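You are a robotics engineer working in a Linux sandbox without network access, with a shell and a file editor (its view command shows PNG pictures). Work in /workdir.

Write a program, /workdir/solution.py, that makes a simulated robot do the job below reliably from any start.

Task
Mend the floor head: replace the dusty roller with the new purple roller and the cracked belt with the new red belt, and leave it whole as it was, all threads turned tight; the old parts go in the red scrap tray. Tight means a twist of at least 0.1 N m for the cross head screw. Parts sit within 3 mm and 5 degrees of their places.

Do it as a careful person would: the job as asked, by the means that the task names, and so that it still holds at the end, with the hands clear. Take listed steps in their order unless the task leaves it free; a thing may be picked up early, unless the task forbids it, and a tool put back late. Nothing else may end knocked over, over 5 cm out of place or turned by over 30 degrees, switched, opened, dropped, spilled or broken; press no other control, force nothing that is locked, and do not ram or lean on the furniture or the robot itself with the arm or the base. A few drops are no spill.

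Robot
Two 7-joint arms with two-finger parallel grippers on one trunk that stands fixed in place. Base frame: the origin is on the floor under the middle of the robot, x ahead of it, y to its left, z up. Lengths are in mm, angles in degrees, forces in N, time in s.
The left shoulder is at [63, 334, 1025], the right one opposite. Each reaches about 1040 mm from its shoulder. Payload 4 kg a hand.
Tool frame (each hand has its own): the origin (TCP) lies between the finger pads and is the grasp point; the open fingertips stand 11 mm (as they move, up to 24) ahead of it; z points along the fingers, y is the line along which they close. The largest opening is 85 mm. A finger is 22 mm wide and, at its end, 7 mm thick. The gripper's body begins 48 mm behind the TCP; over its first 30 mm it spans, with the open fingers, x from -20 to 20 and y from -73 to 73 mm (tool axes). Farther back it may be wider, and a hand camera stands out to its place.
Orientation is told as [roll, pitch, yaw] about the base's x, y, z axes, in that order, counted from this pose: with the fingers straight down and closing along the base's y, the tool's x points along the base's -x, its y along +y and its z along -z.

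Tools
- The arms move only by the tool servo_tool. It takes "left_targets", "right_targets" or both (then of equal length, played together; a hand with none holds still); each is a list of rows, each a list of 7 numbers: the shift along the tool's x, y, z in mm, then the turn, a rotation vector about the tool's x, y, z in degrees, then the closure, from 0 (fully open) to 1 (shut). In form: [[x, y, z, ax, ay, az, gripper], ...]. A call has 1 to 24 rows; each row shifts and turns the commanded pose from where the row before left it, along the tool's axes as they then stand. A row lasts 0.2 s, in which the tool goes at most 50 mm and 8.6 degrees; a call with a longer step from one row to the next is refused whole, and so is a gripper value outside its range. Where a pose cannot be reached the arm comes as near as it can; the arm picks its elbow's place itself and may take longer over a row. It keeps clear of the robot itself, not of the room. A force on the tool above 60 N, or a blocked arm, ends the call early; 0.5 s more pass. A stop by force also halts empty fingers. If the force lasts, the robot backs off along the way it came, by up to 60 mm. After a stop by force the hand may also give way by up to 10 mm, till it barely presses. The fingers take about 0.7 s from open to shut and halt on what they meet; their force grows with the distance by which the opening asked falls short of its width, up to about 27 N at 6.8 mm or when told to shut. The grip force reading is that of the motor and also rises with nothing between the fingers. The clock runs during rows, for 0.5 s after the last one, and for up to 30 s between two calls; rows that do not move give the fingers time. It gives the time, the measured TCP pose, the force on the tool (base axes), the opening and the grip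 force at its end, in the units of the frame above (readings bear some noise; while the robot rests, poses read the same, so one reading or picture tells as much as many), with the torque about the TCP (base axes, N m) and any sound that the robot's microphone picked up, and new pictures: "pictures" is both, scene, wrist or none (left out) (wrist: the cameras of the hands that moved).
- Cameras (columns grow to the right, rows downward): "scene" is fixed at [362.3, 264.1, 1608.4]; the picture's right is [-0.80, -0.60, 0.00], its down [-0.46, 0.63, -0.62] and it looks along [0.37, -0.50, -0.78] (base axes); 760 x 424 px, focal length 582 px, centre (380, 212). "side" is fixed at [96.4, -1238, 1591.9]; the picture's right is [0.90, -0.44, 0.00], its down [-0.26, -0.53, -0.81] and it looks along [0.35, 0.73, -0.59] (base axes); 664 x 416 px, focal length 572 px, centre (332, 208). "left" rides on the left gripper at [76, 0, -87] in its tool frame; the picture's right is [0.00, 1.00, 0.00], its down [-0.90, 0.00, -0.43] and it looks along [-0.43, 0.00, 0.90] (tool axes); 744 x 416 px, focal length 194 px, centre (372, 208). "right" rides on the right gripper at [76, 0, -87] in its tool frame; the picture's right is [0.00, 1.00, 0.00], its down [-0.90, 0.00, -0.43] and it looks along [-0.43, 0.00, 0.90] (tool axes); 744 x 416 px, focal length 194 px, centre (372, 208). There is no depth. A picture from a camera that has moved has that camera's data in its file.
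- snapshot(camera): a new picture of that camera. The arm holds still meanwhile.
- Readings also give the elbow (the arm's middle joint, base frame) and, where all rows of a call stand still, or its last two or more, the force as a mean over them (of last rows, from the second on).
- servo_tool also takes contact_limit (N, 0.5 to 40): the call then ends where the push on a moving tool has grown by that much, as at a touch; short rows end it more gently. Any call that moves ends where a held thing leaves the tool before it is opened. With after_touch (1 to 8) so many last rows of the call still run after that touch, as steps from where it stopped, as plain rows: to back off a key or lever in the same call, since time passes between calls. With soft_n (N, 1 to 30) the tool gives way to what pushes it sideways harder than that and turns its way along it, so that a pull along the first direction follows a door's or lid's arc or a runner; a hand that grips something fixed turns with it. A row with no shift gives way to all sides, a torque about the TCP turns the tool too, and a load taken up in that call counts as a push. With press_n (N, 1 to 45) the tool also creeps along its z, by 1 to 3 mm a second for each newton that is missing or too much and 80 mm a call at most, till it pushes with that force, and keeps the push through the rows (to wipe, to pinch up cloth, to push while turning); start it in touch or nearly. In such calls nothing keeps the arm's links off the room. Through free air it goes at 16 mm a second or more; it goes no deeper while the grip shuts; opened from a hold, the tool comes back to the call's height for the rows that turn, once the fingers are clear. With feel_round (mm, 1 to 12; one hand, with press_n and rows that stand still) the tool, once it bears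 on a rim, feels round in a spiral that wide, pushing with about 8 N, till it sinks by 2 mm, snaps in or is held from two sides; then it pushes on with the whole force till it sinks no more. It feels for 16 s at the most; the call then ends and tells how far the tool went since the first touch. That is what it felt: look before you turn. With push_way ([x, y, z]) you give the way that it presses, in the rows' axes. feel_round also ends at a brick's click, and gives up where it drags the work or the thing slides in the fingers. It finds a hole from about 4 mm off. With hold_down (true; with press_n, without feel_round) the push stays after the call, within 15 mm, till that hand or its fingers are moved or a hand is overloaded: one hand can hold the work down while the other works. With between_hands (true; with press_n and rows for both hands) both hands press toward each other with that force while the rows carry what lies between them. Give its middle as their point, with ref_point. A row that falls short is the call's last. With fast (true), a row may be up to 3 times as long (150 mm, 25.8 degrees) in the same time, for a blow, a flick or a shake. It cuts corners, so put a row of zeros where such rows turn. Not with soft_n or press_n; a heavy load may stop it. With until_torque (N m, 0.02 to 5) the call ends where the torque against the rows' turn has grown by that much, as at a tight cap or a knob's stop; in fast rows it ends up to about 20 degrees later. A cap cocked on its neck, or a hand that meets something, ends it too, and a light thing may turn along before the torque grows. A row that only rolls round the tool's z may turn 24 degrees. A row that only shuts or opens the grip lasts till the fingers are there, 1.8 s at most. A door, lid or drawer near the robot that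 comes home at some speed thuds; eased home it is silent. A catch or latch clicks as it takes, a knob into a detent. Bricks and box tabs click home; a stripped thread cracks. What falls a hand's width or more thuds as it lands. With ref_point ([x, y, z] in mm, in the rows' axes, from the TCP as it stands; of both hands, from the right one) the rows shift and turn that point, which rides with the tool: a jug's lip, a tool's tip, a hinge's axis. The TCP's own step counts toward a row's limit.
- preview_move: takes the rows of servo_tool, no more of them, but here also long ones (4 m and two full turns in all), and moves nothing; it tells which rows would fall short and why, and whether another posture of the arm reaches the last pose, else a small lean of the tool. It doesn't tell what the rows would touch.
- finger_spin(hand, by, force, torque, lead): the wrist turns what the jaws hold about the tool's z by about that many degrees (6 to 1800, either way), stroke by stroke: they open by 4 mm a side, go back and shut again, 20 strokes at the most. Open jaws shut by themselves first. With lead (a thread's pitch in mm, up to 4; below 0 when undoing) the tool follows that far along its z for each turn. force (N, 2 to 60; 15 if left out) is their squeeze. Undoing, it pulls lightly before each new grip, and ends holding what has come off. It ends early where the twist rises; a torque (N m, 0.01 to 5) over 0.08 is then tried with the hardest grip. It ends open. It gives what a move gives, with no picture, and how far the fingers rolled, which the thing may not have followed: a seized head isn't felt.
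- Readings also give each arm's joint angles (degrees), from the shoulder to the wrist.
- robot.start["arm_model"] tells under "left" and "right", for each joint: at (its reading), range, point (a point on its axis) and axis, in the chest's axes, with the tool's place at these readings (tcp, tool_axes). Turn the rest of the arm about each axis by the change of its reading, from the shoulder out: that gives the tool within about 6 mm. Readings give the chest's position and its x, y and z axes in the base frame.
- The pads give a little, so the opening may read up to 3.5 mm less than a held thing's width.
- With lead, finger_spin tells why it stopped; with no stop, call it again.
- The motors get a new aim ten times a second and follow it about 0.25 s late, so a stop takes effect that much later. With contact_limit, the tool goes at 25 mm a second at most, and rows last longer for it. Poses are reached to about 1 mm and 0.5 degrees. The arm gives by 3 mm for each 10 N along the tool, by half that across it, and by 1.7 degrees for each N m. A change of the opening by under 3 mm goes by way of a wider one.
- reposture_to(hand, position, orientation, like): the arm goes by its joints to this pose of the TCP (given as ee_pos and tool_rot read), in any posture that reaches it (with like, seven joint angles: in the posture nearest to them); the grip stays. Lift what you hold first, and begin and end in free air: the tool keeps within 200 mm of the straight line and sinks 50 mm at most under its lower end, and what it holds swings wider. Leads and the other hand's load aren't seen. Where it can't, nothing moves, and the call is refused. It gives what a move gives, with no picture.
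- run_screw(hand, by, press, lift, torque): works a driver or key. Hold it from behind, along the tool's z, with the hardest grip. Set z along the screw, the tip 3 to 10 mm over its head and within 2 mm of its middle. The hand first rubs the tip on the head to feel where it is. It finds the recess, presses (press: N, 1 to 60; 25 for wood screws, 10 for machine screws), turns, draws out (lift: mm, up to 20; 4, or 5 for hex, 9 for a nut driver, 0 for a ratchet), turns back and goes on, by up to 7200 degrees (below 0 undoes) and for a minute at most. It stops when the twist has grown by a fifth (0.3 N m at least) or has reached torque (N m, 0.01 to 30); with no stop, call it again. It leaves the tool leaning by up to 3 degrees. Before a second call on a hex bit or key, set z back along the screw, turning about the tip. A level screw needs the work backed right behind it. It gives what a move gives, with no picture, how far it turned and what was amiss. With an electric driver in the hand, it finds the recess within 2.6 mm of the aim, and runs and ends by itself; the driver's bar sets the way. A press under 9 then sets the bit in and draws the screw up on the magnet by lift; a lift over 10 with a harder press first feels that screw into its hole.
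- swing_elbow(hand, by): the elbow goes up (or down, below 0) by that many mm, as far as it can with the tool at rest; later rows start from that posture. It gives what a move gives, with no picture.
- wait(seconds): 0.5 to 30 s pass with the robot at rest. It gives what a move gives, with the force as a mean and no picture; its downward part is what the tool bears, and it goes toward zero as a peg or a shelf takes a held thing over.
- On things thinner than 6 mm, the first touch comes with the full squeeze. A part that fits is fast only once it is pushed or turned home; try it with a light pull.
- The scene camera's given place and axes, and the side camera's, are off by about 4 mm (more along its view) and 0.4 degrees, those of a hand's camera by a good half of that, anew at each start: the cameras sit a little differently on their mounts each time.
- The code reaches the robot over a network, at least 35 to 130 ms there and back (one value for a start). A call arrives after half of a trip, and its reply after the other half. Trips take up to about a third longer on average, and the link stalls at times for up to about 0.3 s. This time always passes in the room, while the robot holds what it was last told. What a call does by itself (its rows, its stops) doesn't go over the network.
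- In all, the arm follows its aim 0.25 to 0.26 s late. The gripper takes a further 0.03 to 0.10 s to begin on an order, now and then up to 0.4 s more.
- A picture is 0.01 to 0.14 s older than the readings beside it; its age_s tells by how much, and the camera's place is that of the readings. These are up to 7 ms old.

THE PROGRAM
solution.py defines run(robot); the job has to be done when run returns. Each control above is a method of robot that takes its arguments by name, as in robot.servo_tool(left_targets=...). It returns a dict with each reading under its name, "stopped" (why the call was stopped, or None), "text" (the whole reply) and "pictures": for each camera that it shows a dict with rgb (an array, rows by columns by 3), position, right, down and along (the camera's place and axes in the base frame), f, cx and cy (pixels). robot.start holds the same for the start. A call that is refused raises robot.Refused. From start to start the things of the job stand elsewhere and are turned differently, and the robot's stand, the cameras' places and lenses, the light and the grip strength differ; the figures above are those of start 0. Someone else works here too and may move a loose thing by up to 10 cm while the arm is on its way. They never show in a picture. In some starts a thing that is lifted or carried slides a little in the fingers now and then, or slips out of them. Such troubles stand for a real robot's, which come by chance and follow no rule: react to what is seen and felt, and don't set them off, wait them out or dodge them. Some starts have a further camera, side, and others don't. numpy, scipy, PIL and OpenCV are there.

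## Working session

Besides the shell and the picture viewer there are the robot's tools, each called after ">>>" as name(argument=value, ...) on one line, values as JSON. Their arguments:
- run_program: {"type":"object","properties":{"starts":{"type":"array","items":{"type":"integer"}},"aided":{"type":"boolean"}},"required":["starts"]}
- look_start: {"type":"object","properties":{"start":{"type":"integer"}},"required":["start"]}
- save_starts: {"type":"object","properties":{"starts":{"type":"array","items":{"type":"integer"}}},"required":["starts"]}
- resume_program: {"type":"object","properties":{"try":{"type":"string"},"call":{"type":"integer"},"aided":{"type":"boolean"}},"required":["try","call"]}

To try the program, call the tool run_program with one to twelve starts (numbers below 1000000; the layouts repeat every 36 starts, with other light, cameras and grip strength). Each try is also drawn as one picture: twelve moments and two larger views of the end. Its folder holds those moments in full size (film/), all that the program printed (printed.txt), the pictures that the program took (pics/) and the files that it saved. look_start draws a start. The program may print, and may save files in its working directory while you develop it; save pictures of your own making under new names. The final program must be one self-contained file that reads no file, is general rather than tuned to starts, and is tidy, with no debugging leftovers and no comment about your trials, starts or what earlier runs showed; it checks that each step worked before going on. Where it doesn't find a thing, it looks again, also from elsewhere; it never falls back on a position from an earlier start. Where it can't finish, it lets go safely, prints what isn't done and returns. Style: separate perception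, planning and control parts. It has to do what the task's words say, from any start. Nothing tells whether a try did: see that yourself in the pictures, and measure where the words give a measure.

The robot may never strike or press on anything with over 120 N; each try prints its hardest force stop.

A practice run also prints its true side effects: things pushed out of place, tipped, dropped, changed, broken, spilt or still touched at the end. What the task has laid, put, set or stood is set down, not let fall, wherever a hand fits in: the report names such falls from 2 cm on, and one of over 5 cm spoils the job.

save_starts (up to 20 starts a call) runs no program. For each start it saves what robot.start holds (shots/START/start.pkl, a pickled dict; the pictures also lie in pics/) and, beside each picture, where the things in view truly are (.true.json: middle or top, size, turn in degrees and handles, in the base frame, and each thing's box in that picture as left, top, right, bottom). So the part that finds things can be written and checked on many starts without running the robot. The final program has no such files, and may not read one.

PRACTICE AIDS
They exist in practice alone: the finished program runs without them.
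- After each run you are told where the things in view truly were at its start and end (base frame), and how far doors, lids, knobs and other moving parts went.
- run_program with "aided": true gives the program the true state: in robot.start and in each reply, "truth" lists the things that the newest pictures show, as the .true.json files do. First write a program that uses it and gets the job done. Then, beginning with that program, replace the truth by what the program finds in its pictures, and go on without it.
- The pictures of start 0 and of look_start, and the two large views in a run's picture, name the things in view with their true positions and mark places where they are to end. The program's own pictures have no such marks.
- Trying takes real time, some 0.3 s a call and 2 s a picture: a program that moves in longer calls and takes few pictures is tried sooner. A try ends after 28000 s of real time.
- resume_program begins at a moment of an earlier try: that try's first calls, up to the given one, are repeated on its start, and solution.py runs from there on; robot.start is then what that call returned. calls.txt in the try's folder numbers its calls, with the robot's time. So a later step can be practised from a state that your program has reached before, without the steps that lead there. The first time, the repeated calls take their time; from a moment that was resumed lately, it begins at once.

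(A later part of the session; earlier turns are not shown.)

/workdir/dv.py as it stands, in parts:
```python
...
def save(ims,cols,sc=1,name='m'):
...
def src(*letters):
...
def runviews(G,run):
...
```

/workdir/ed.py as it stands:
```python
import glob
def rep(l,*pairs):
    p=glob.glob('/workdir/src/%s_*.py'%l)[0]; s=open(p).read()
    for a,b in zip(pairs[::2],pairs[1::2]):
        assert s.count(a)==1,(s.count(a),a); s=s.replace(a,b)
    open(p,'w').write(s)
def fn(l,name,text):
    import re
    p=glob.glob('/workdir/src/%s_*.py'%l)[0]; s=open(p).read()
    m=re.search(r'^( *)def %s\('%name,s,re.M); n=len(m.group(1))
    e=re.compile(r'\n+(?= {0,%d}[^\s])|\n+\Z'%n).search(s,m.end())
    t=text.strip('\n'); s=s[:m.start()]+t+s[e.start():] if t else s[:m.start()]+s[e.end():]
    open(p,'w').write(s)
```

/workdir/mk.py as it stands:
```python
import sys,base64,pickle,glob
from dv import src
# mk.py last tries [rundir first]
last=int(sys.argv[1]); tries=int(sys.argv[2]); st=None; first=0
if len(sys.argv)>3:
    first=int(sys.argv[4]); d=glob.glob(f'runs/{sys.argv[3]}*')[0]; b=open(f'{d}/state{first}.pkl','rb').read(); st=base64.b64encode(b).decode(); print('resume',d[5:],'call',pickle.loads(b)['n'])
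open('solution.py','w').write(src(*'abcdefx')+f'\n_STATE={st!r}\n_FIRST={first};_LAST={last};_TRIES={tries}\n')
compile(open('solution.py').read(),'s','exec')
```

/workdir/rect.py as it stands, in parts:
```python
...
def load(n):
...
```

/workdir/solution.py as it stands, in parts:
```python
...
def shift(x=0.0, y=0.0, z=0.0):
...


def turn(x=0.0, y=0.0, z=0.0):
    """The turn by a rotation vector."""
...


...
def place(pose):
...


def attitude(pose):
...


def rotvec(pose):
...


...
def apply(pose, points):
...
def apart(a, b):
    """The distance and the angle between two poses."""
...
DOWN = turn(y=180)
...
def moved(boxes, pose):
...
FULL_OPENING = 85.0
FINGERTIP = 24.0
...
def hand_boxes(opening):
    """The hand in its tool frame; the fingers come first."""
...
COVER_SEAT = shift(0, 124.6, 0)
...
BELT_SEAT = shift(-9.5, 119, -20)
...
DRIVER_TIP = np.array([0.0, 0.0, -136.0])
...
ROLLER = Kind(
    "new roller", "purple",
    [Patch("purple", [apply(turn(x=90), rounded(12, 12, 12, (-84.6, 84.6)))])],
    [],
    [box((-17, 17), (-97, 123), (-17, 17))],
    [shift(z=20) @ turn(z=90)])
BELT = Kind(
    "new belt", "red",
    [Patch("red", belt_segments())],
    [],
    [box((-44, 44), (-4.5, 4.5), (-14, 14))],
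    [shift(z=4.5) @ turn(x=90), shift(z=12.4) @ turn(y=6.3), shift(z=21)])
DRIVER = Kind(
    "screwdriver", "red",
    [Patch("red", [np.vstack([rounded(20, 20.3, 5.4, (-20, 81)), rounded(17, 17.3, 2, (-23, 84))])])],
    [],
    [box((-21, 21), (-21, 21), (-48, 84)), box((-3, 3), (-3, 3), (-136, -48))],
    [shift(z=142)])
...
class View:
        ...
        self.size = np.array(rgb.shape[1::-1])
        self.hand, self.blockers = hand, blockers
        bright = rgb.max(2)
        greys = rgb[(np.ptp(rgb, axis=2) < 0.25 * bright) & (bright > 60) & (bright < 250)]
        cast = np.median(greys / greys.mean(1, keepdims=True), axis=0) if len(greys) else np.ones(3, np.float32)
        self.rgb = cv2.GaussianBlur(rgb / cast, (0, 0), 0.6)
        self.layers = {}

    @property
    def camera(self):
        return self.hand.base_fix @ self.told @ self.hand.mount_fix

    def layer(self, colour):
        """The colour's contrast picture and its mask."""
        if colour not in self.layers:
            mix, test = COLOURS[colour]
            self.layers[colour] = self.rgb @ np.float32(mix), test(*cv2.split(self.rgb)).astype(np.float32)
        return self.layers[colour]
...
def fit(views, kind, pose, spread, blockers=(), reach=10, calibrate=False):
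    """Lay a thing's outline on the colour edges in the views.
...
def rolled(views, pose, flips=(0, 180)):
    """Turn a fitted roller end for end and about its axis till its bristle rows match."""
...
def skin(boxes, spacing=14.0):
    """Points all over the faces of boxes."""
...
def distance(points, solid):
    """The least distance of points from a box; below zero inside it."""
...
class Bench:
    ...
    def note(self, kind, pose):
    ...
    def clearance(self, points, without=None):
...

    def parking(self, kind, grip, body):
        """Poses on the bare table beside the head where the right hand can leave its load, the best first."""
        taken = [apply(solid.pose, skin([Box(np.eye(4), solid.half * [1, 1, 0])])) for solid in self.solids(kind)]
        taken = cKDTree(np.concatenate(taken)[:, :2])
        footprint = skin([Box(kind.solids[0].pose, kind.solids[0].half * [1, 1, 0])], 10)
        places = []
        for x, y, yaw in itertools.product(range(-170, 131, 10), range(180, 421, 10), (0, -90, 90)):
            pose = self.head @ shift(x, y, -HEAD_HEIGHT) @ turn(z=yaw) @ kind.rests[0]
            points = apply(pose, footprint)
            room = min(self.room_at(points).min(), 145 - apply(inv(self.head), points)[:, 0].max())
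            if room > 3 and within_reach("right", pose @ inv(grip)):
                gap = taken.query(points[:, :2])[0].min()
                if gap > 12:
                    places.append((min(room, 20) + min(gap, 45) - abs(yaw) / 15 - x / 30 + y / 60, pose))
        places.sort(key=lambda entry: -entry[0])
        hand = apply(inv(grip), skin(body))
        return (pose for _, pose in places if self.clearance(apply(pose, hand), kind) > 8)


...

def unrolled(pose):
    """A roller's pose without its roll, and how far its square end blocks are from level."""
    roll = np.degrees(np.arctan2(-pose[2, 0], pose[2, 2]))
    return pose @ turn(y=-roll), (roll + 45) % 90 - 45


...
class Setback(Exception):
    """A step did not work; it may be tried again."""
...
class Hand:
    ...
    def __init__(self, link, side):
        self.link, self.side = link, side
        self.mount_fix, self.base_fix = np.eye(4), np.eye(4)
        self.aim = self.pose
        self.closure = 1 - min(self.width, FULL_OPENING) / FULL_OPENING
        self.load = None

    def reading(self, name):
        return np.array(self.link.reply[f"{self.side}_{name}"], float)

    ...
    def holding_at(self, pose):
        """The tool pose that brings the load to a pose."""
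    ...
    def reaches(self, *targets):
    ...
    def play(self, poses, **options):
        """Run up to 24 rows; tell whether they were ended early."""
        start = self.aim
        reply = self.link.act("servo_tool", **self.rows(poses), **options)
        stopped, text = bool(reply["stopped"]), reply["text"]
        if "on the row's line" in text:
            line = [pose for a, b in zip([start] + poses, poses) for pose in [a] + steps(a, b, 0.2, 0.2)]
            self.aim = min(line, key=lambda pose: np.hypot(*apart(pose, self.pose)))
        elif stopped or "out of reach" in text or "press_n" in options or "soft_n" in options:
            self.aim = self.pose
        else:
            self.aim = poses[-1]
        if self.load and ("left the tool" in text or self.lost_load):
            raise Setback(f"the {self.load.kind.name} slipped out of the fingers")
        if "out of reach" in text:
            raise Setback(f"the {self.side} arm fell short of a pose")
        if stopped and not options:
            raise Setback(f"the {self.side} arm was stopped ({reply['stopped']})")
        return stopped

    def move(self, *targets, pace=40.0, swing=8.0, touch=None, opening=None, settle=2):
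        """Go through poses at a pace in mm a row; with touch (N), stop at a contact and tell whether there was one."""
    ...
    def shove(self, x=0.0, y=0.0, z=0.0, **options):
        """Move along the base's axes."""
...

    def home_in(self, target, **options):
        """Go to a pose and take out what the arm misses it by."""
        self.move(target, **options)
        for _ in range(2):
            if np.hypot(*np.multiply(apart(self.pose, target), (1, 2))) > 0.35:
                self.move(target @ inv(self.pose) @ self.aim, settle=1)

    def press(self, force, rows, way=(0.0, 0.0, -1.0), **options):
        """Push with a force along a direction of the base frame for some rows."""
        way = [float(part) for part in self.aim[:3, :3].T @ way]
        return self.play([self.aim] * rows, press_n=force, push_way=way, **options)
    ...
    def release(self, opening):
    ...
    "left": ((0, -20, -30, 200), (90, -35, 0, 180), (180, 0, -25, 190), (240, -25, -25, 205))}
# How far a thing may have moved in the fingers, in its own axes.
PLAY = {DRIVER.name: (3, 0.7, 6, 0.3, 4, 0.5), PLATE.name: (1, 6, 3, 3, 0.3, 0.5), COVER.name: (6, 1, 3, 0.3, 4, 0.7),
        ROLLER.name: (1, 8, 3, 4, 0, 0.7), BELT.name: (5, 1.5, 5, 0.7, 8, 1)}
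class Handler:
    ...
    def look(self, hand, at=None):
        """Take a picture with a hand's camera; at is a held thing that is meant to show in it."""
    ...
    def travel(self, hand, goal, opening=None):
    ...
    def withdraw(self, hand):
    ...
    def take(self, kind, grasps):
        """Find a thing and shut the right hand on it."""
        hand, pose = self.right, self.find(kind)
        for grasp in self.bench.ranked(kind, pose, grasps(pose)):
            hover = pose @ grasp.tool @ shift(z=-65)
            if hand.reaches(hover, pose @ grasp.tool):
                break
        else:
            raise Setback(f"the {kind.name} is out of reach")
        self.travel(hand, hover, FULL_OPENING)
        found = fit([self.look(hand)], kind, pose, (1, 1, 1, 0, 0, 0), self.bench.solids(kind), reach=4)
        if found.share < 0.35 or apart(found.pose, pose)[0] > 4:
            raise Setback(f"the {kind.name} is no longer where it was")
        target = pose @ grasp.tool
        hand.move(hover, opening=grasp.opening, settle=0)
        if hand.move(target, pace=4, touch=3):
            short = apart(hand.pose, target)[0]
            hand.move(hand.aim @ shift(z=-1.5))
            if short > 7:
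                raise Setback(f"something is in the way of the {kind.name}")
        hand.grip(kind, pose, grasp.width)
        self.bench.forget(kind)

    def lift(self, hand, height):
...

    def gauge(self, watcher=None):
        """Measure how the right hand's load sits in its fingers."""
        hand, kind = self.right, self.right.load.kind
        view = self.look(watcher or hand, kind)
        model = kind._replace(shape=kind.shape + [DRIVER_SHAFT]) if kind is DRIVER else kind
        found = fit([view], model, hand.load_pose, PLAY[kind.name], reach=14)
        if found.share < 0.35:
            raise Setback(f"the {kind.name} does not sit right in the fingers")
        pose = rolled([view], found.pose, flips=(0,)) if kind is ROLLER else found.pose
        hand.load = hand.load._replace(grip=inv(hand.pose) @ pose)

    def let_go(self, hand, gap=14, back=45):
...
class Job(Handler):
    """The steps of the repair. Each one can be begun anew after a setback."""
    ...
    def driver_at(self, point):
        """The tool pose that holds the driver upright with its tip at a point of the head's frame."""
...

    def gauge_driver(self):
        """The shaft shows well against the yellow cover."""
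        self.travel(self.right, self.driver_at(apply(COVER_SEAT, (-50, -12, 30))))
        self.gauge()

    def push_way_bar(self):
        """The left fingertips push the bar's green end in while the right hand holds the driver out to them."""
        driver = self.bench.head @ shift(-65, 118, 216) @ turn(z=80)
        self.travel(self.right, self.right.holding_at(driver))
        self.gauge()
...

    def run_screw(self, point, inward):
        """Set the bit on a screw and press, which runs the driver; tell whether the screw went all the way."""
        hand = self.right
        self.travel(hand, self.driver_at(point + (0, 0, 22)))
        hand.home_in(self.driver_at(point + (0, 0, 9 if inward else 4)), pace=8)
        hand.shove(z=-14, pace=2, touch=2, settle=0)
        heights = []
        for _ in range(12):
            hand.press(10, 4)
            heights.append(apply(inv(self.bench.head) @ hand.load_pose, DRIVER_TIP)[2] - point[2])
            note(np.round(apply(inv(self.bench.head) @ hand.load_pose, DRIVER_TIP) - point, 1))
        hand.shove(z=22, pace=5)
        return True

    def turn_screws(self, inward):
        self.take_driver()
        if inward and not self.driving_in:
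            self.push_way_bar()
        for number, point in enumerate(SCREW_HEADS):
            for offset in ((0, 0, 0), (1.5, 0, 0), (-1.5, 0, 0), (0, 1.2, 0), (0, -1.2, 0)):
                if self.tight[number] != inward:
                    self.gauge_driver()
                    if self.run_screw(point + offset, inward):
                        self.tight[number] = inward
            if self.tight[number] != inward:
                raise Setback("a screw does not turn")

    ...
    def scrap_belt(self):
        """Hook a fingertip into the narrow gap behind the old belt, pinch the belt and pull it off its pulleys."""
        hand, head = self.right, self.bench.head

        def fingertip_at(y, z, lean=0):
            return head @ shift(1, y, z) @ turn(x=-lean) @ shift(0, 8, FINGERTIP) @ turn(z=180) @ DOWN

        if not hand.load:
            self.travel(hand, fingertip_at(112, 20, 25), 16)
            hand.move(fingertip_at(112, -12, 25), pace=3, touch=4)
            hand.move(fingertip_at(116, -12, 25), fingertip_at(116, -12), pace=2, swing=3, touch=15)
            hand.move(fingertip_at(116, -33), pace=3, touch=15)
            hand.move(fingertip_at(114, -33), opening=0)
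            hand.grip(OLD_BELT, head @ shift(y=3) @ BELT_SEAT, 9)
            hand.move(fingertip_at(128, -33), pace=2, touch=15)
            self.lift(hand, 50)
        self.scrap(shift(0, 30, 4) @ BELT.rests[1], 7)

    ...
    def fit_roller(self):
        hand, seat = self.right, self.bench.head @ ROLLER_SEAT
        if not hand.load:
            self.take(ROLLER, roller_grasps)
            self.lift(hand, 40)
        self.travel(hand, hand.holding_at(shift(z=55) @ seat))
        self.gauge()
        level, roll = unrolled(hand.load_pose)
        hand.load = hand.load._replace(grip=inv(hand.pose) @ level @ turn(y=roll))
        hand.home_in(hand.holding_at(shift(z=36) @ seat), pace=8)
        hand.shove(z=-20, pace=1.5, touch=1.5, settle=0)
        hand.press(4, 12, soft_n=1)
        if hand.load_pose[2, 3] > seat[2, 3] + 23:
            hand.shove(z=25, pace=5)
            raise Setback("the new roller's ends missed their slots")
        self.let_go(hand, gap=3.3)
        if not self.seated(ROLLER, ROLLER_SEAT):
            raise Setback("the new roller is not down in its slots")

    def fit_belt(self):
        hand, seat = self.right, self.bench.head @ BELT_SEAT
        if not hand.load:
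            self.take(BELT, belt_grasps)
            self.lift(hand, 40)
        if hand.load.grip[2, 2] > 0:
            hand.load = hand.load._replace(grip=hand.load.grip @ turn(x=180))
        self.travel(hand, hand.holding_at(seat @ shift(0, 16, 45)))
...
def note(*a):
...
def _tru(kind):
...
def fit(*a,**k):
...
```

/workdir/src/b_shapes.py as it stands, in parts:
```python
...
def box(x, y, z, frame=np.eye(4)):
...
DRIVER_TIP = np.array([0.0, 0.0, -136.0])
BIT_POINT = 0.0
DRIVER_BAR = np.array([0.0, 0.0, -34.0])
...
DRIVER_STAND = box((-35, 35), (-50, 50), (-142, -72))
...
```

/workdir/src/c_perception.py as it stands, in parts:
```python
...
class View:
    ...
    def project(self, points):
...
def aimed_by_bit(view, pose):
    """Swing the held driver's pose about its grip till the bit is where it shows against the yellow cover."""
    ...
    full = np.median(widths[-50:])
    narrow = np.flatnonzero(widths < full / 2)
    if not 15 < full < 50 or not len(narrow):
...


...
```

View /workdir/pics/m.png

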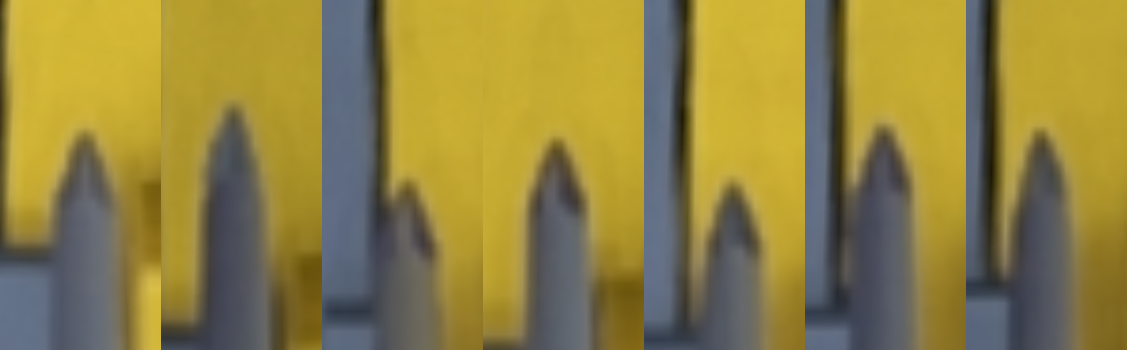

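```bash
cd /workdir && python - <<'EOF'
from ed import *
rep('b','BIT_POINT = 0.0','BIT_POINT = 2.2')
rep('c','widths < full / 2','widths < 9')
rep('e','''        self.load = None

    def reading''','''        self.load = None
        self.strained = False

    def reading''',
'''        elif stopped or "out of reach" in text or "press_n" in options or "soft_n" in options:
            self.aim = self.pose
        else:
''','''        elif stopped or "out of reach" in text or "press_n" in options:
            self.aim, self.strained = self.pose, "press_n" in options
        elif self.strained:
            self.aim, self.strained = self.pose, False
        else:
''')
fn('e','home_in','''
    def home_in(self, target, **options):
        """Go to a pose and take out what the arm misses it by."""
        if max(apart(self.aim, target)) > 0.05 or options:
            self.move(target, **options)
        for _ in range(2):
            if max(np.divide(apart(self.pose, target), (0.35, 0.15))) > 1:
                self.aim = self.pose
                self.move(target, settle=1)
''')
fn('f','gauge','''
    def gauge(self, watcher=None):
        """Measure how the right hand's load sits in its fingers."""
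        hand, kind = self.right, self.right.load.kind
        view = self.look(watcher or hand, kind)
        found = fit([view], kind, hand.load_pose, PLAY[kind.name], reach=14)
        if found.share < 0.35:
            raise Setback(f"the {kind.name} does not sit right in the fingers")
        hand.load_pose = rolled([view], found.pose, flips=(0,)) if kind is ROLLER else found.pose
        return view
''')
rep('e','''    @property
    def lost_load''','''    @load_pose.setter
    def load_pose(self, pose):
        self.load = self.load._replace(grip=inv(self.pose) @ pose)

    @property
    def lost_load''')
rep('f','DRIVER.name: (3, 0.7, 6, 0.3, 4, 0.5)','DRIVER.name: (0.1, 0.5, 6, 0, 0, 0)',
'hand.load = hand.load._replace(grip=inv(hand.pose) @ level @ turn(y=roll))','hand.load_pose = level @ turn(y=roll)',
'hand.move(hover, opening=grasp.opening, settle=0)','hand.home_in(target @ shift(z=-45), opening=grasp.opening)',
'''            self.travel(hand, fingertip_at(112, 20, 25), 16)
''','''            self.travel(hand, fingertip_at(112, 25, 25), 16)
            hand.home_in(fingertip_at(112, 12, 25))
''')
fn('f','gauge_driver','''
    def gauge_driver(self):
        """The body tells how deep the driver sits in the fingers, the bit how it leans."""
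        self.travel(self.right, self.driver_at(apply(COVER_SEAT, (-62, -2.5, 20))))
        pose = aimed_by_bit(self.gauge(), self.right.load_pose)
        if pose is None:
            raise Setback("the screwdriver's bit is not to be seen")
        self.right.load_pose = pose
''')
fn('f','run_screw','''
    def run_screw(self, point, inward):
        """Set the bit on a screw and press, which runs the driver; tell whether the screw went all the way."""
        hand = self.right

        def pressed(rows):
            hand.press(10, rows)
            return apply(inv(self.bench.head) @ hand.load_pose, DRIVER_TIP)[2] - point[2]

        self.travel(hand, self.driver_at(point + (0, 0, 10 if inward else 5)))
        hand.home_in(hand.aim)
        hand.shove(z=-14, pace=2, touch=2, settle=0)
        if inward:
            heights = [pressed(6), pressed(10)]
            way = [float(part) for part in hand.aim[:3, :3].T @ (0, 0, -1)]
            base = hand.aim
            done = hand.play([shift(*place(base)) @ turn(z=-0.02 * (i + 1)) @ attitude(base) for i in range(24)], press_n=10, push_way=way, until_torque=0.15)
        else:
            heights = [pressed(6), pressed(20)]
            while heights[-1] - heights[-2] > 0.4:
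                heights.append(pressed(4))
            done = heights[-1] - heights[0] > 2 or heights[-1] > 0.8
        note("heights", np.array(heights), done)
        hand.shove(z=24, pace=6)
        return done
''')
rep('f','''        if not hand.load:
            self.take(BELT, belt_grasps)
            self.lift(hand, 40)
        if hand.load.grip[2, 2] > 0:
            hand.load = hand.load._replace(grip=hand.load.grip @ turn(x=180))
''','''        if not hand.load and not self.left.load:
            self.take(BELT, belt_grasps)
            self.lift(hand, 40)
            if hand.load.grip[2, 2] > 0:
                hand.load_pose = hand.load_pose @ turn(x=180)
        if hand.load and (hand.load.grip[2, 2] > -0.92 or not hand.reaches(hand.holding_at(seat @ shift(0, 16, 45)))):
            self.hand_belt_over()
        if self.left.load:
            self.take_belt_back()
''','''    def fit_belt(self):''','''    def pass_belt(self, giver, taker, tools):
        """The taker shuts on the belt's faces in one of some tool poses, told in the belt's frame."""
        belt = giver.load_pose
        for tool in self.bench.meetings([belt @ tool for tool in tools], moved(hand_boxes(giver.width + 12), giver.pose)):
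            if taker.reaches(tool @ shift(z=-90), tool):
                break
        else:
            raise Setback("the hands cannot meet to pass the new belt")
        self.travel(taker, tool @ shift(z=-90), 28)
        taker.home_in(tool @ shift(z=-40))
        if taker.move(tool, pace=5, touch=3):
            raise Setback("the fingers ran into the new belt")
        taker.grip(BELT, belt, 9)
        giver.release(giver.width + 12)
        giver.move(giver.aim @ shift(z=-30), giver.aim @ shift(z=-130), pace=20)

    def hand_belt_over(self):
        """The left hand takes the belt by the end that sticks out of the right hand."""
        grip = self.right.load.grip
        end = 1 if apply(inv(grip), (0, 0, 20))[0] < -5 else -1
        yaw = 270 if end * grip[0, 0] > 0 else 90
        self.travel(self.right, self.bench.head @ MEETING @ turn(x=45) @ turn(z=yaw) @ DOWN)
        self.pass_belt(self.right, self.left, belt_end_holds(end))

    def take_belt_back(self):
        """The right hand takes the belt by its middle, as it must to push it onto the pulleys."""
        left = self.left
        if left.load.grip[2, 2] < 0:
            left.load_pose = left.load_pose @ turn(x=180)
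        yaw = 90 if left.load.grip[2, 0] < 0 else -90
        self.travel(left, left.holding_at(self.bench.head @ MEETING @ shift(y=30) @ turn(x=55) @ turn(z=yaw)))
        self.pass_belt(left, self.right, [shift(8, 0, -9.5) @ turn(z=180) @ DOWN @ shift(z=-FINGERTIP)])
        self.withdraw(left)

    def fit_belt(self):''',
'# How far a thing may have moved','MEETING = shift(-90, 110, 110)\n# How far a thing may have moved')
rep('d','''    def parking(''','''    def meetings(self, tools, giver):
        """Those tool poses that keep a taking hand clear of the giving one and of the bench, the clearest first."""
        def gap(tool):
            points = apply(tool, skin(hand_boxes(28)[8:]))
            return min(self.clearance(points), *(distance(points, solid) for solid in giver))

        return sorted((tool for tool in tools if gap(tool) > 5), key=gap, reverse=True)

    def parking(''','def unrolled(','''def belt_end_holds(end):
    """Tool poses on the faces of the belt's small end (1) or big end (-1), at a slant that leaves the rest free."""
    return [shift(35 if end > 0 else -30) @ turn(y=90 * end + slant) @ turn(z=yaw) @ DOWN @ shift(z=-FINGERTIP)
            for slant in (-40, 40) for yaw in (0, 180)]


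def unrolled(''')
rep('x',"_KINDS=","""_gd=Job.gauge_driver
def _gd2(self):
    _gd(self); P=self.right.load_pose; note('TIP',apply(inv(self.bench.head)@P,DRIVER_TIP)+[685,-268,780],rotvec(P),'| T',_tru(DRIVER).split(';')[-1])
Job.gauge_driver=_gd2
_KINDS=""")
EOF
python mk.py 14 1; cat >> solution.py <<'EOF'
def _t(self):
    self.take(BELT, belt_grasps); self.lift(self.right,40); self.hand_belt_over(); self.look(self.left); self.take_belt_back()
    hand=self.right; seat=self.bench.head@BELT_SEAT
    self.travel(hand, hand.holding_at(seat @ shift(0, 16, 75)))
    self.travel(self.left, seat @ shift(50, 85, 100) @ turn(x=-55) @ DOWN, FULL_OPENING); self.gauge(self.left)
Job.steps=lambda self:[('a',self.size_up),('b',lambda:_t(self))]
EOF
```

```text
(no output)
```

>>> run_program(starts=[9,12,13], aided=true)

```text
start 9: the program ran to its end; ended at 87 s after 41 calls; force stops 0; side effects: none; picture: runs/033_start9/film.png
truly, at the start (base frame, mm): purple roller middle [552.0, -248.0, 743.0], turned -90.0 degrees; red belt middle [842.0, -364.0, 724.0], turned -87.0 degrees; yellow belt cover middle [685.0, -146.0, 767.0], turned -90.0 degrees; grey sole plate middle [685.0, -263.0, 786.0], turned -90.0 degrees; cross head screw middle [693.0, -188.0, 781.0], turned -90.0 degrees; dusty roller middle [647.0, -253.0, 760.0], turned -90.0 degrees; scrap top [658.0, -570.0, 724.0], turned -90.0 degrees; electric cross screwdriver middle [829.0, -460.0, 879.0], turned -90.0 degrees; red scrap tray middle [658.0, -570.0, 732.0], turned -90.0 degrees; yellow bristle strip middle [610.0, -725.0, 785.0], turned -90.0 degrees; green bristle strip middle [660.0, -725.0, 785.0], turned -90.0 degrees; way bar (green end pushed in: it drives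 in; red: o middle [834.0, -460.0, 828.0], slid to -5.0 (shut -5.0, open 5.0); green bristle strip middle [710.0, -725.0, 785.0], turned -90.0 degrees; electric cross screwdriver shaft middle [828.0, -460.0, 775.0], turned to 0.0 degrees (shut 0.0, open 360.0); yellow bristle strip middle [760.0, -725.0, 785.0], turned -90.0 degrees; address label middle [713.0, 250.0, 795.0], turned -90.0 degrees
truly, at the end (base frame, mm): purple roller middle [552.0, -248.0, 743.0], turned -90.0 degrees; red belt middle [842.0, -364.0, 724.0], turned -87.0 degrees; yellow belt cover middle [685.0, -146.0, 767.0], turned -90.0 degrees; grey sole plate middle [685.0, -263.0, 786.0], turned -90.0 degrees; cross head screw middle [693.0, -188.0, 781.0], turned -90.0 degrees; cross head screw middle [693.0, -354.0, 781.0], turned -90.0 degrees; cross head screw middle [741.0, -205.0, 781.0], turned -90.0 degrees; cross head screw middle [741.0, -340.0, 781.0], turned -90.0 degrees; dusty roller middle [647.0, -253.0, 760.0], turned -90.0 degrees; scrap top [658.0, -570.0, 724.0], turned -90.0 degrees; electric cross screwdriver shaft middle [828.0, -460.0, 775.0], turned to 0.0 degrees (shut 0.0, open 360.0); way bar (green end pushed in: it drives in; red: o middle [834.0, -460.0, 828.0], slid to -5.0 (shut -5.0, open 5.0); electric cross screwdriver middle [829.0, -460.0, 879.0], turned -90.0 degrees; leaflet middle [933.0, -155.0, 868.0], turned -90.0 degrees; red scrap tray middle [658.0, -570.0, 732.0], turned -90.0 degrees; blue mailer right inner wall middle [560.0, 381.0, 721.0], turned to 0.0 degrees (shut 90.0, open 0.0)
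truly, parts that move: way bar (green end pushed in: it drives in; red: o slides from -5 (shut) to 5 (open) mm: -5 at the start, -5 to -5 on the way, -5 at the end; electric cross screwdriver shaft turns from 0 (shut) to 360 (open) degrees: 0 at the start, 0 to 0 on the way, 0 at the end; blue mailer right inner wall turns from 90 (shut) to 0 (open) degrees: 0 at the start, 0 to 0 on the way, 0 at the end; blue mailer right wall top turns from 90 (shut) to 0 (open) degrees: 0 at the start, 0 to 0 on the way, 0 at the end; blue mailer right front ear turns from 90 (shut) to 0 (open) degrees: -0 at the start, -0 to -0 on the way, -0 at the end; blue mailer right outer wall turns from 90 (shut) to 0 (open) degrees: -0 at the start, -0 to -0 on the way, -0 at the end; blue mailer right back ear turns from 90 (shut) to 0 (open) degrees: 0 at the start, 0 to 0 on the way, 0 at the end
FAILED b ['1:something is in the way of the new belt']

start 12: the program ran to its end; ended at 96 s after 43 calls; force stops 0; side effects: none; picture: runs/033_start12/film.png
truly, at the start (base frame, mm): purple roller middle [552.0, -248.0, 743.0], turned -90.0 degrees; red belt middle [629.0, -394.0, 724.0], turned -94.0 degrees; yellow belt cover middle [685.0, -146.0, 767.0], turned -90.0 degrees; grey sole plate middle [685.0, -263.0, 786.0], turned -90.0 degrees; cross head screw middle [693.0, -188.0, 781.0], turned -90.0 degrees; cross head screw middle [741.0, -205.0, 781.0], turned -90.0 degrees; dusty roller middle [647.0, -253.0, 760.0], turned -90.0 degrees; scrap top [658.0, -570.0, 724.0], turned -90.0 degrees; red scrap tray middle [658.0, -570.0, 732.0], turned -90.0 degrees; electric cross screwdriver middle [829.0, -460.0, 879.0], turned -90.0 degrees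; yellow bristle strip middle [610.0, -725.0, 785.0], turned -90.0 degrees; green bristle strip middle [660.0, -725.0, 785.0], turned -90.0 degrees; green bristle strip middle [710.0, -725.0, 785.0], turned -90.0 degrees
truly, at the end (base frame, mm): purple roller middle [552.0, -248.0, 743.0], turned -90.0 degrees; red belt middle [622.0, -394.0, 724.0], turned 74.0 degrees; yellow belt cover middle [685.0, -146.0, 767.0], turned -90.0 degrees; grey sole plate middle [685.0, -263.0, 786.0], turned -90.0 degrees; cross head screw middle [693.0, -188.0, 781.0], turned -90.0 degrees; cross head screw middle [693.0, -354.0, 781.0], turned -90.0 degrees; cross head screw middle [741.0, -205.0, 781.0], turned -90.0 degrees; cross head screw middle [741.0, -340.0, 781.0], turned -90.0 degrees; dusty roller middle [647.0, -253.0, 760.0], turned -90.0 degrees; scrap top [658.0, -570.0, 724.0], turned -90.0 degrees; red scrap tray middle [658.0, -570.0, 732.0], turned -90.0 degrees; electric cross screwdriver shaft middle [828.0, -460.0, 775.0], turned to 0.0 degrees (shut 0.0, open 360.0); way bar (green end pushed in: it drives in; red: o middle [834.0, -460.0, 828.0], slid to -5.0 (shut -5.0, open 5.0); electric cross screwdriver middle [829.0, -460.0, 879.0], turned -90.0 degrees; yellow bristle strip middle [610.0, -725.0, 785.0], turned -90.0 degrees; green bristle strip middle [660.0, -725.0, 785.0], turned -90.0 degrees
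truly, parts that move: blue mailer right inner wall turns from 90 (shut) to 0 (open) degrees: 0 at the start, 0 to 0 on the way, 0 at the end; blue mailer right wall top turns from 90 (shut) to 0 (open) degrees: 0 at the start, 0 to 0 on the way, 0 at the end; blue mailer right front ear turns from 90 (shut) to 0 (open) degrees: -0 at the start, -0 to -0 on the way, -0 at the end; blue mailer right outer wall turns from 90 (shut) to 0 (open) degrees: -0 at the start, -0 to -0 on the way, -0 at the end; way bar (green end pushed in: it drives in; red: o slides from -5 (shut) to 5 (open) mm: -5 at the start, -5 to -5 on the way, -5 at the end; electric cross screwdriver shaft turns from 0 (shut) to 360 (open) degrees: 0 at the start, 0 to 0 on the way, 0 at the end; blue mailer right back ear turns from 90 (shut) to 0 (open) degrees: 0 at the start, 0 to 0 on the way, 0 at the end
FAILED b ['1:the new belt slipped out of the fingers']

start 13: the program ran to its end; ended at 88 s after 36 calls; force stops 0; side effects: none; picture: runs/033_start13/film.png
truly, at the start (base frame, mm): purple roller middle [552.0, -298.0, 743.0], turned -90.0 degrees; red belt middle [753.0, -462.0, 733.0], turned 52.0 degrees; yellow belt cover middle [685.0, -196.0, 767.0], turned -90.0 degrees; grey sole plate middle [685.0, -313.0, 786.0], turned -90.0 degrees; cross head screw middle [693.0, -238.0, 781.0], turned -90.0 degrees; cross head screw middle [741.0, -255.0, 781.0], turned -90.0 degrees; dusty roller middle [647.0, -303.0, 760.0], turned -90.0 degrees; scrap top [658.0, -620.0, 724.0], turned -90.0 degrees; yellow bristle strip middle [610.0, -775.0, 785.0], turned -90.0 degrees
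truly, at the end (base frame, mm): purple roller middle [552.0, -298.0, 743.0], turned -90.0 degrees; red belt middle [753.0, -462.0, 733.0], turned 52.0 degrees; yellow belt cover middle [685.0, -196.0, 767.0], turned -90.0 degrees; grey sole plate middle [685.0, -313.0, 786.0], turned -90.0 degrees; cross head screw middle [693.0, -238.0, 781.0], turned -90.0 degrees; cross head screw middle [693.0, -404.0, 781.0], turned -90.0 degrees; cross head screw middle [741.0, -255.0, 781.0], turned -90.0 degrees; cross head screw middle [741.0, -390.0, 781.0], turned -90.0 degrees; dusty roller middle [647.0, -303.0, 760.0], turned -90.0 degrees; scrap top [658.0, -620.0, 724.0], turned -90.0 degrees; electric cross screwdriver middle [829.0, -510.0, 879.0], turned -90.0 degrees; way bar (green end pushed in: it drives in; red: o middle [834.0, -510.0, 828.0], slid to -5.0 (shut -5.0, open 5.0); electric cross screwdriver shaft middle [828.0, -510.0, 775.0], turned to 0.0 degrees (shut 0.0, open 360.0); red scrap tray middle [658.0, -620.0, 732.0], turned -90.0 degrees; blue mailer right front ear middle [476.0, 411.0, 721.0], turned to -0.0 degrees (shut 90.0, open 0.0); leaflet middle [923.0, -142.0, 868.0], turned -93.0 degrees
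truly, parts that move: blue mailer right front ear turns from 90 (shut) to 0 (open) degrees: -0 at the start, -0 to -0 on the way, -0 at the end; blue mailer right inner wall turns from 90 (shut) to 0 (open) degrees: 0 at the start, 0 to 0 on the way, 0 at the end; blue mailer right wall top turns from 90 (shut) to 0 (open) degrees: 0 at the start, 0 to 0 on the way, 0 at the end; blue mailer right outer wall turns from 90 (shut) to 0 (open) degrees: -0 at the start, -0 to -0 on the way, -0 at the end; blue mailer right back ear turns from 90 (shut) to 0 (open) degrees: 0 at the start, 0 to 0 on the way, 0 at the end; blue mailer front wall turns from 90 (shut) to 0 (open) degrees: 0 at the start, 0 to 0 on the way, 0 at the end; way bar (green end pushed in: it drives in; red: o slides from -5 (shut) to 5 (open) mm: -5 at the start, -5 to -5 on the way, -5 at the end; electric cross screwdriver shaft turns from 0 (shut) to 360 (open) degrees: 0 at the start, 0 to 0 on the way, 0 at the end
FAILED b ['1:the right arm fell short of a pose']
```

```bash
cd /workdir; for s in 9 12 13; do echo == $s; grep STEP runs/033_start$s/log.txt | tail -1; tail -n 9 runs/033_start$s/log.txt | cut -c1-210; done
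```

```text
== 9
STEP 1 b call 29 t 71.2 real 123
SPOT new belt [ 841.6 -362.8  726.6] [52.3 90.9 90.9] | T [842, -364, 724] -87.0 90
35 r 19  807.6,-304.5,810.5   -0.2,19.8,120.2 F -0.7,0.3,-0.1 M -0.03,-0.01,0.03 w 85.2 
36 VIEW 14 right
37 r 3  813,-309.7,798.6   -0.2,20,120.2 F 3.1,1,7.6 M -0.09,0.19,-0.05 w 27.8 
38 r 2  813.7,-310.7,797   -0.3,20.5,120 F 3.5,1.1,12.4 M -0.14,0.17,0.02 w 27.8 
39 r 2  810.4,-314.9,791.4   0.2,20.2,120.2 F 3.1,-3.1,11.7 M -0.12,0.13,0.06 w 30.7 
40 r 14 c 811.5,-314.6,791.8   0.1,20.2,120.1 F 3.1,1.6,0.4 M 0.01,-0.01,0.04 w 30.0 stopped in row 1 (right hand): touch
41 r 3  811.6,-314.4,792.9   0.1,20.3,120.2 F 3,0.9,2.2 M 0,-0.04,0.01 w 29.8 
SETBACK something is in the way of the new belt
== 12
STEP 1 b call 29 t 72.1 real 125
36 r 1  576.3,-385.4,811   1.5,10.8,172.4 F -0.4,-0.4,0.2 M 0.01,0.03,0.02 w 85.1 
37 VIEW 14 right
38 r 3  580.4,-386.9,790.4   1.7,11.1,172.5 F -0.2,-0.8,0.2 M 0.03,-0.03,-0.01 w 28.5 
39 r 2  580.3,-386.6,791.7   1.5,10.7,172.4 F 0.6,0.5,0.9 M 0,-0.01,0 w 28.5 
40 r 2  580.7,-385.7,791.4   2.2,10.9,172.6 F -0.1,-0.9,0.5 M -0.03,-0.05,-0.04 w 28.5 
41 r 14 c 588.5,-389.3,747.4   2.2,10.9,172.6 F 0,0.3,0.3 M -0.02,0,0.02 w 28.5 
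42 r 2  588.6,-389.3,747.7   2.2,11,172.6 F 1,0.1,0.8 M -0.02,-0.01,-0.04 w 19.6 
43 r 12 c 588.2,-388.3,786.6   2.2,10.9,172.6 F 0.3,0.1,-0.1 M 0,-0.04,-0.02 w 0.0 stopped in row 12 (right hand): the held thing left the tool; the commanded pose is now the measured one
SETBACK the new belt slipped out of the fingers
== 13
STEP 1 b call 29 t 72.8 real 128
STEP 1 b call 29 t 72.8 real 128
30 r 12  759,-491.3,921.5   -2.6,-7.4,20.2 F 0.8,-0.5,0.7 M 0.01,-0.01,0.01 w 85.2 
31 VIEW 12 right
32 r 8  759.7,-379.1,872.2   -2.6,-7.4,20.2 F -1,0.5,-0.1 M -0.02,-0.02,0.01 w 85.2 
33 VIEW 13 right
SPOT new belt [ 753.9 -461.8  732.7] [ -6.2   2.5 141.7] | T [753, -462, 733] 52.0 6
35 r 24  755.5,-425.5,938   -1.4,1.7,-174 F 0.1,0.1,0.4 M 0.02,0.02,0 w 85.2 
36 r 24  752.6,-434.9,936.8   -1.1,1.5,-132.6 F 0.3,-0.9,-0.4 M -0.01,-0.02,-0.01 w 85.2 right hand out of reach, approached as far as the arm can: row 6 (row 6: joint 4 at its end (1 is at the shoulder); short
SETBACK the right arm fell short of a pose
```

```bash
cd /workdir && cat >> dv.py <<'EOF'
def wire(G,v,boxes,sc=2):
    im=cv2.resize(v.raw,None,fx=sc,fy=sc,interpolation=cv2.INTER_CUBIC)
    for b in boxes:
        uv=np.int32((v.project(G['corners'](b))+.5)*sc)
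        for i in range(8):
            for k in (1,2,4):
                if not i&k: cv2.line(im,tuple(map(int,uv[i])),tuple(map(int,uv[i|k])),(0,255,0),1)
    return im
EOF
python - <<'EOF'
from dv import *
exec(src(*'abc')); G=globals()
V=runviews(G,'033_start9'); H=V[-1].r['head']
B=moved([box((-68,68),(-100,101),(-60,0)),box((72,126),(-68,-53),(-40,4)),box((72,126),(53,68),(-40,4)),box((68,155),(-20,20),(-40,0))],H)+moved([DRIVER_STAND],H@shift(143.5,-192,82))
save([wire(G,V[i],B)[:620,300:1200] for i in (12,13,14,4)],2)
EOF
```

```text
(no output)
```

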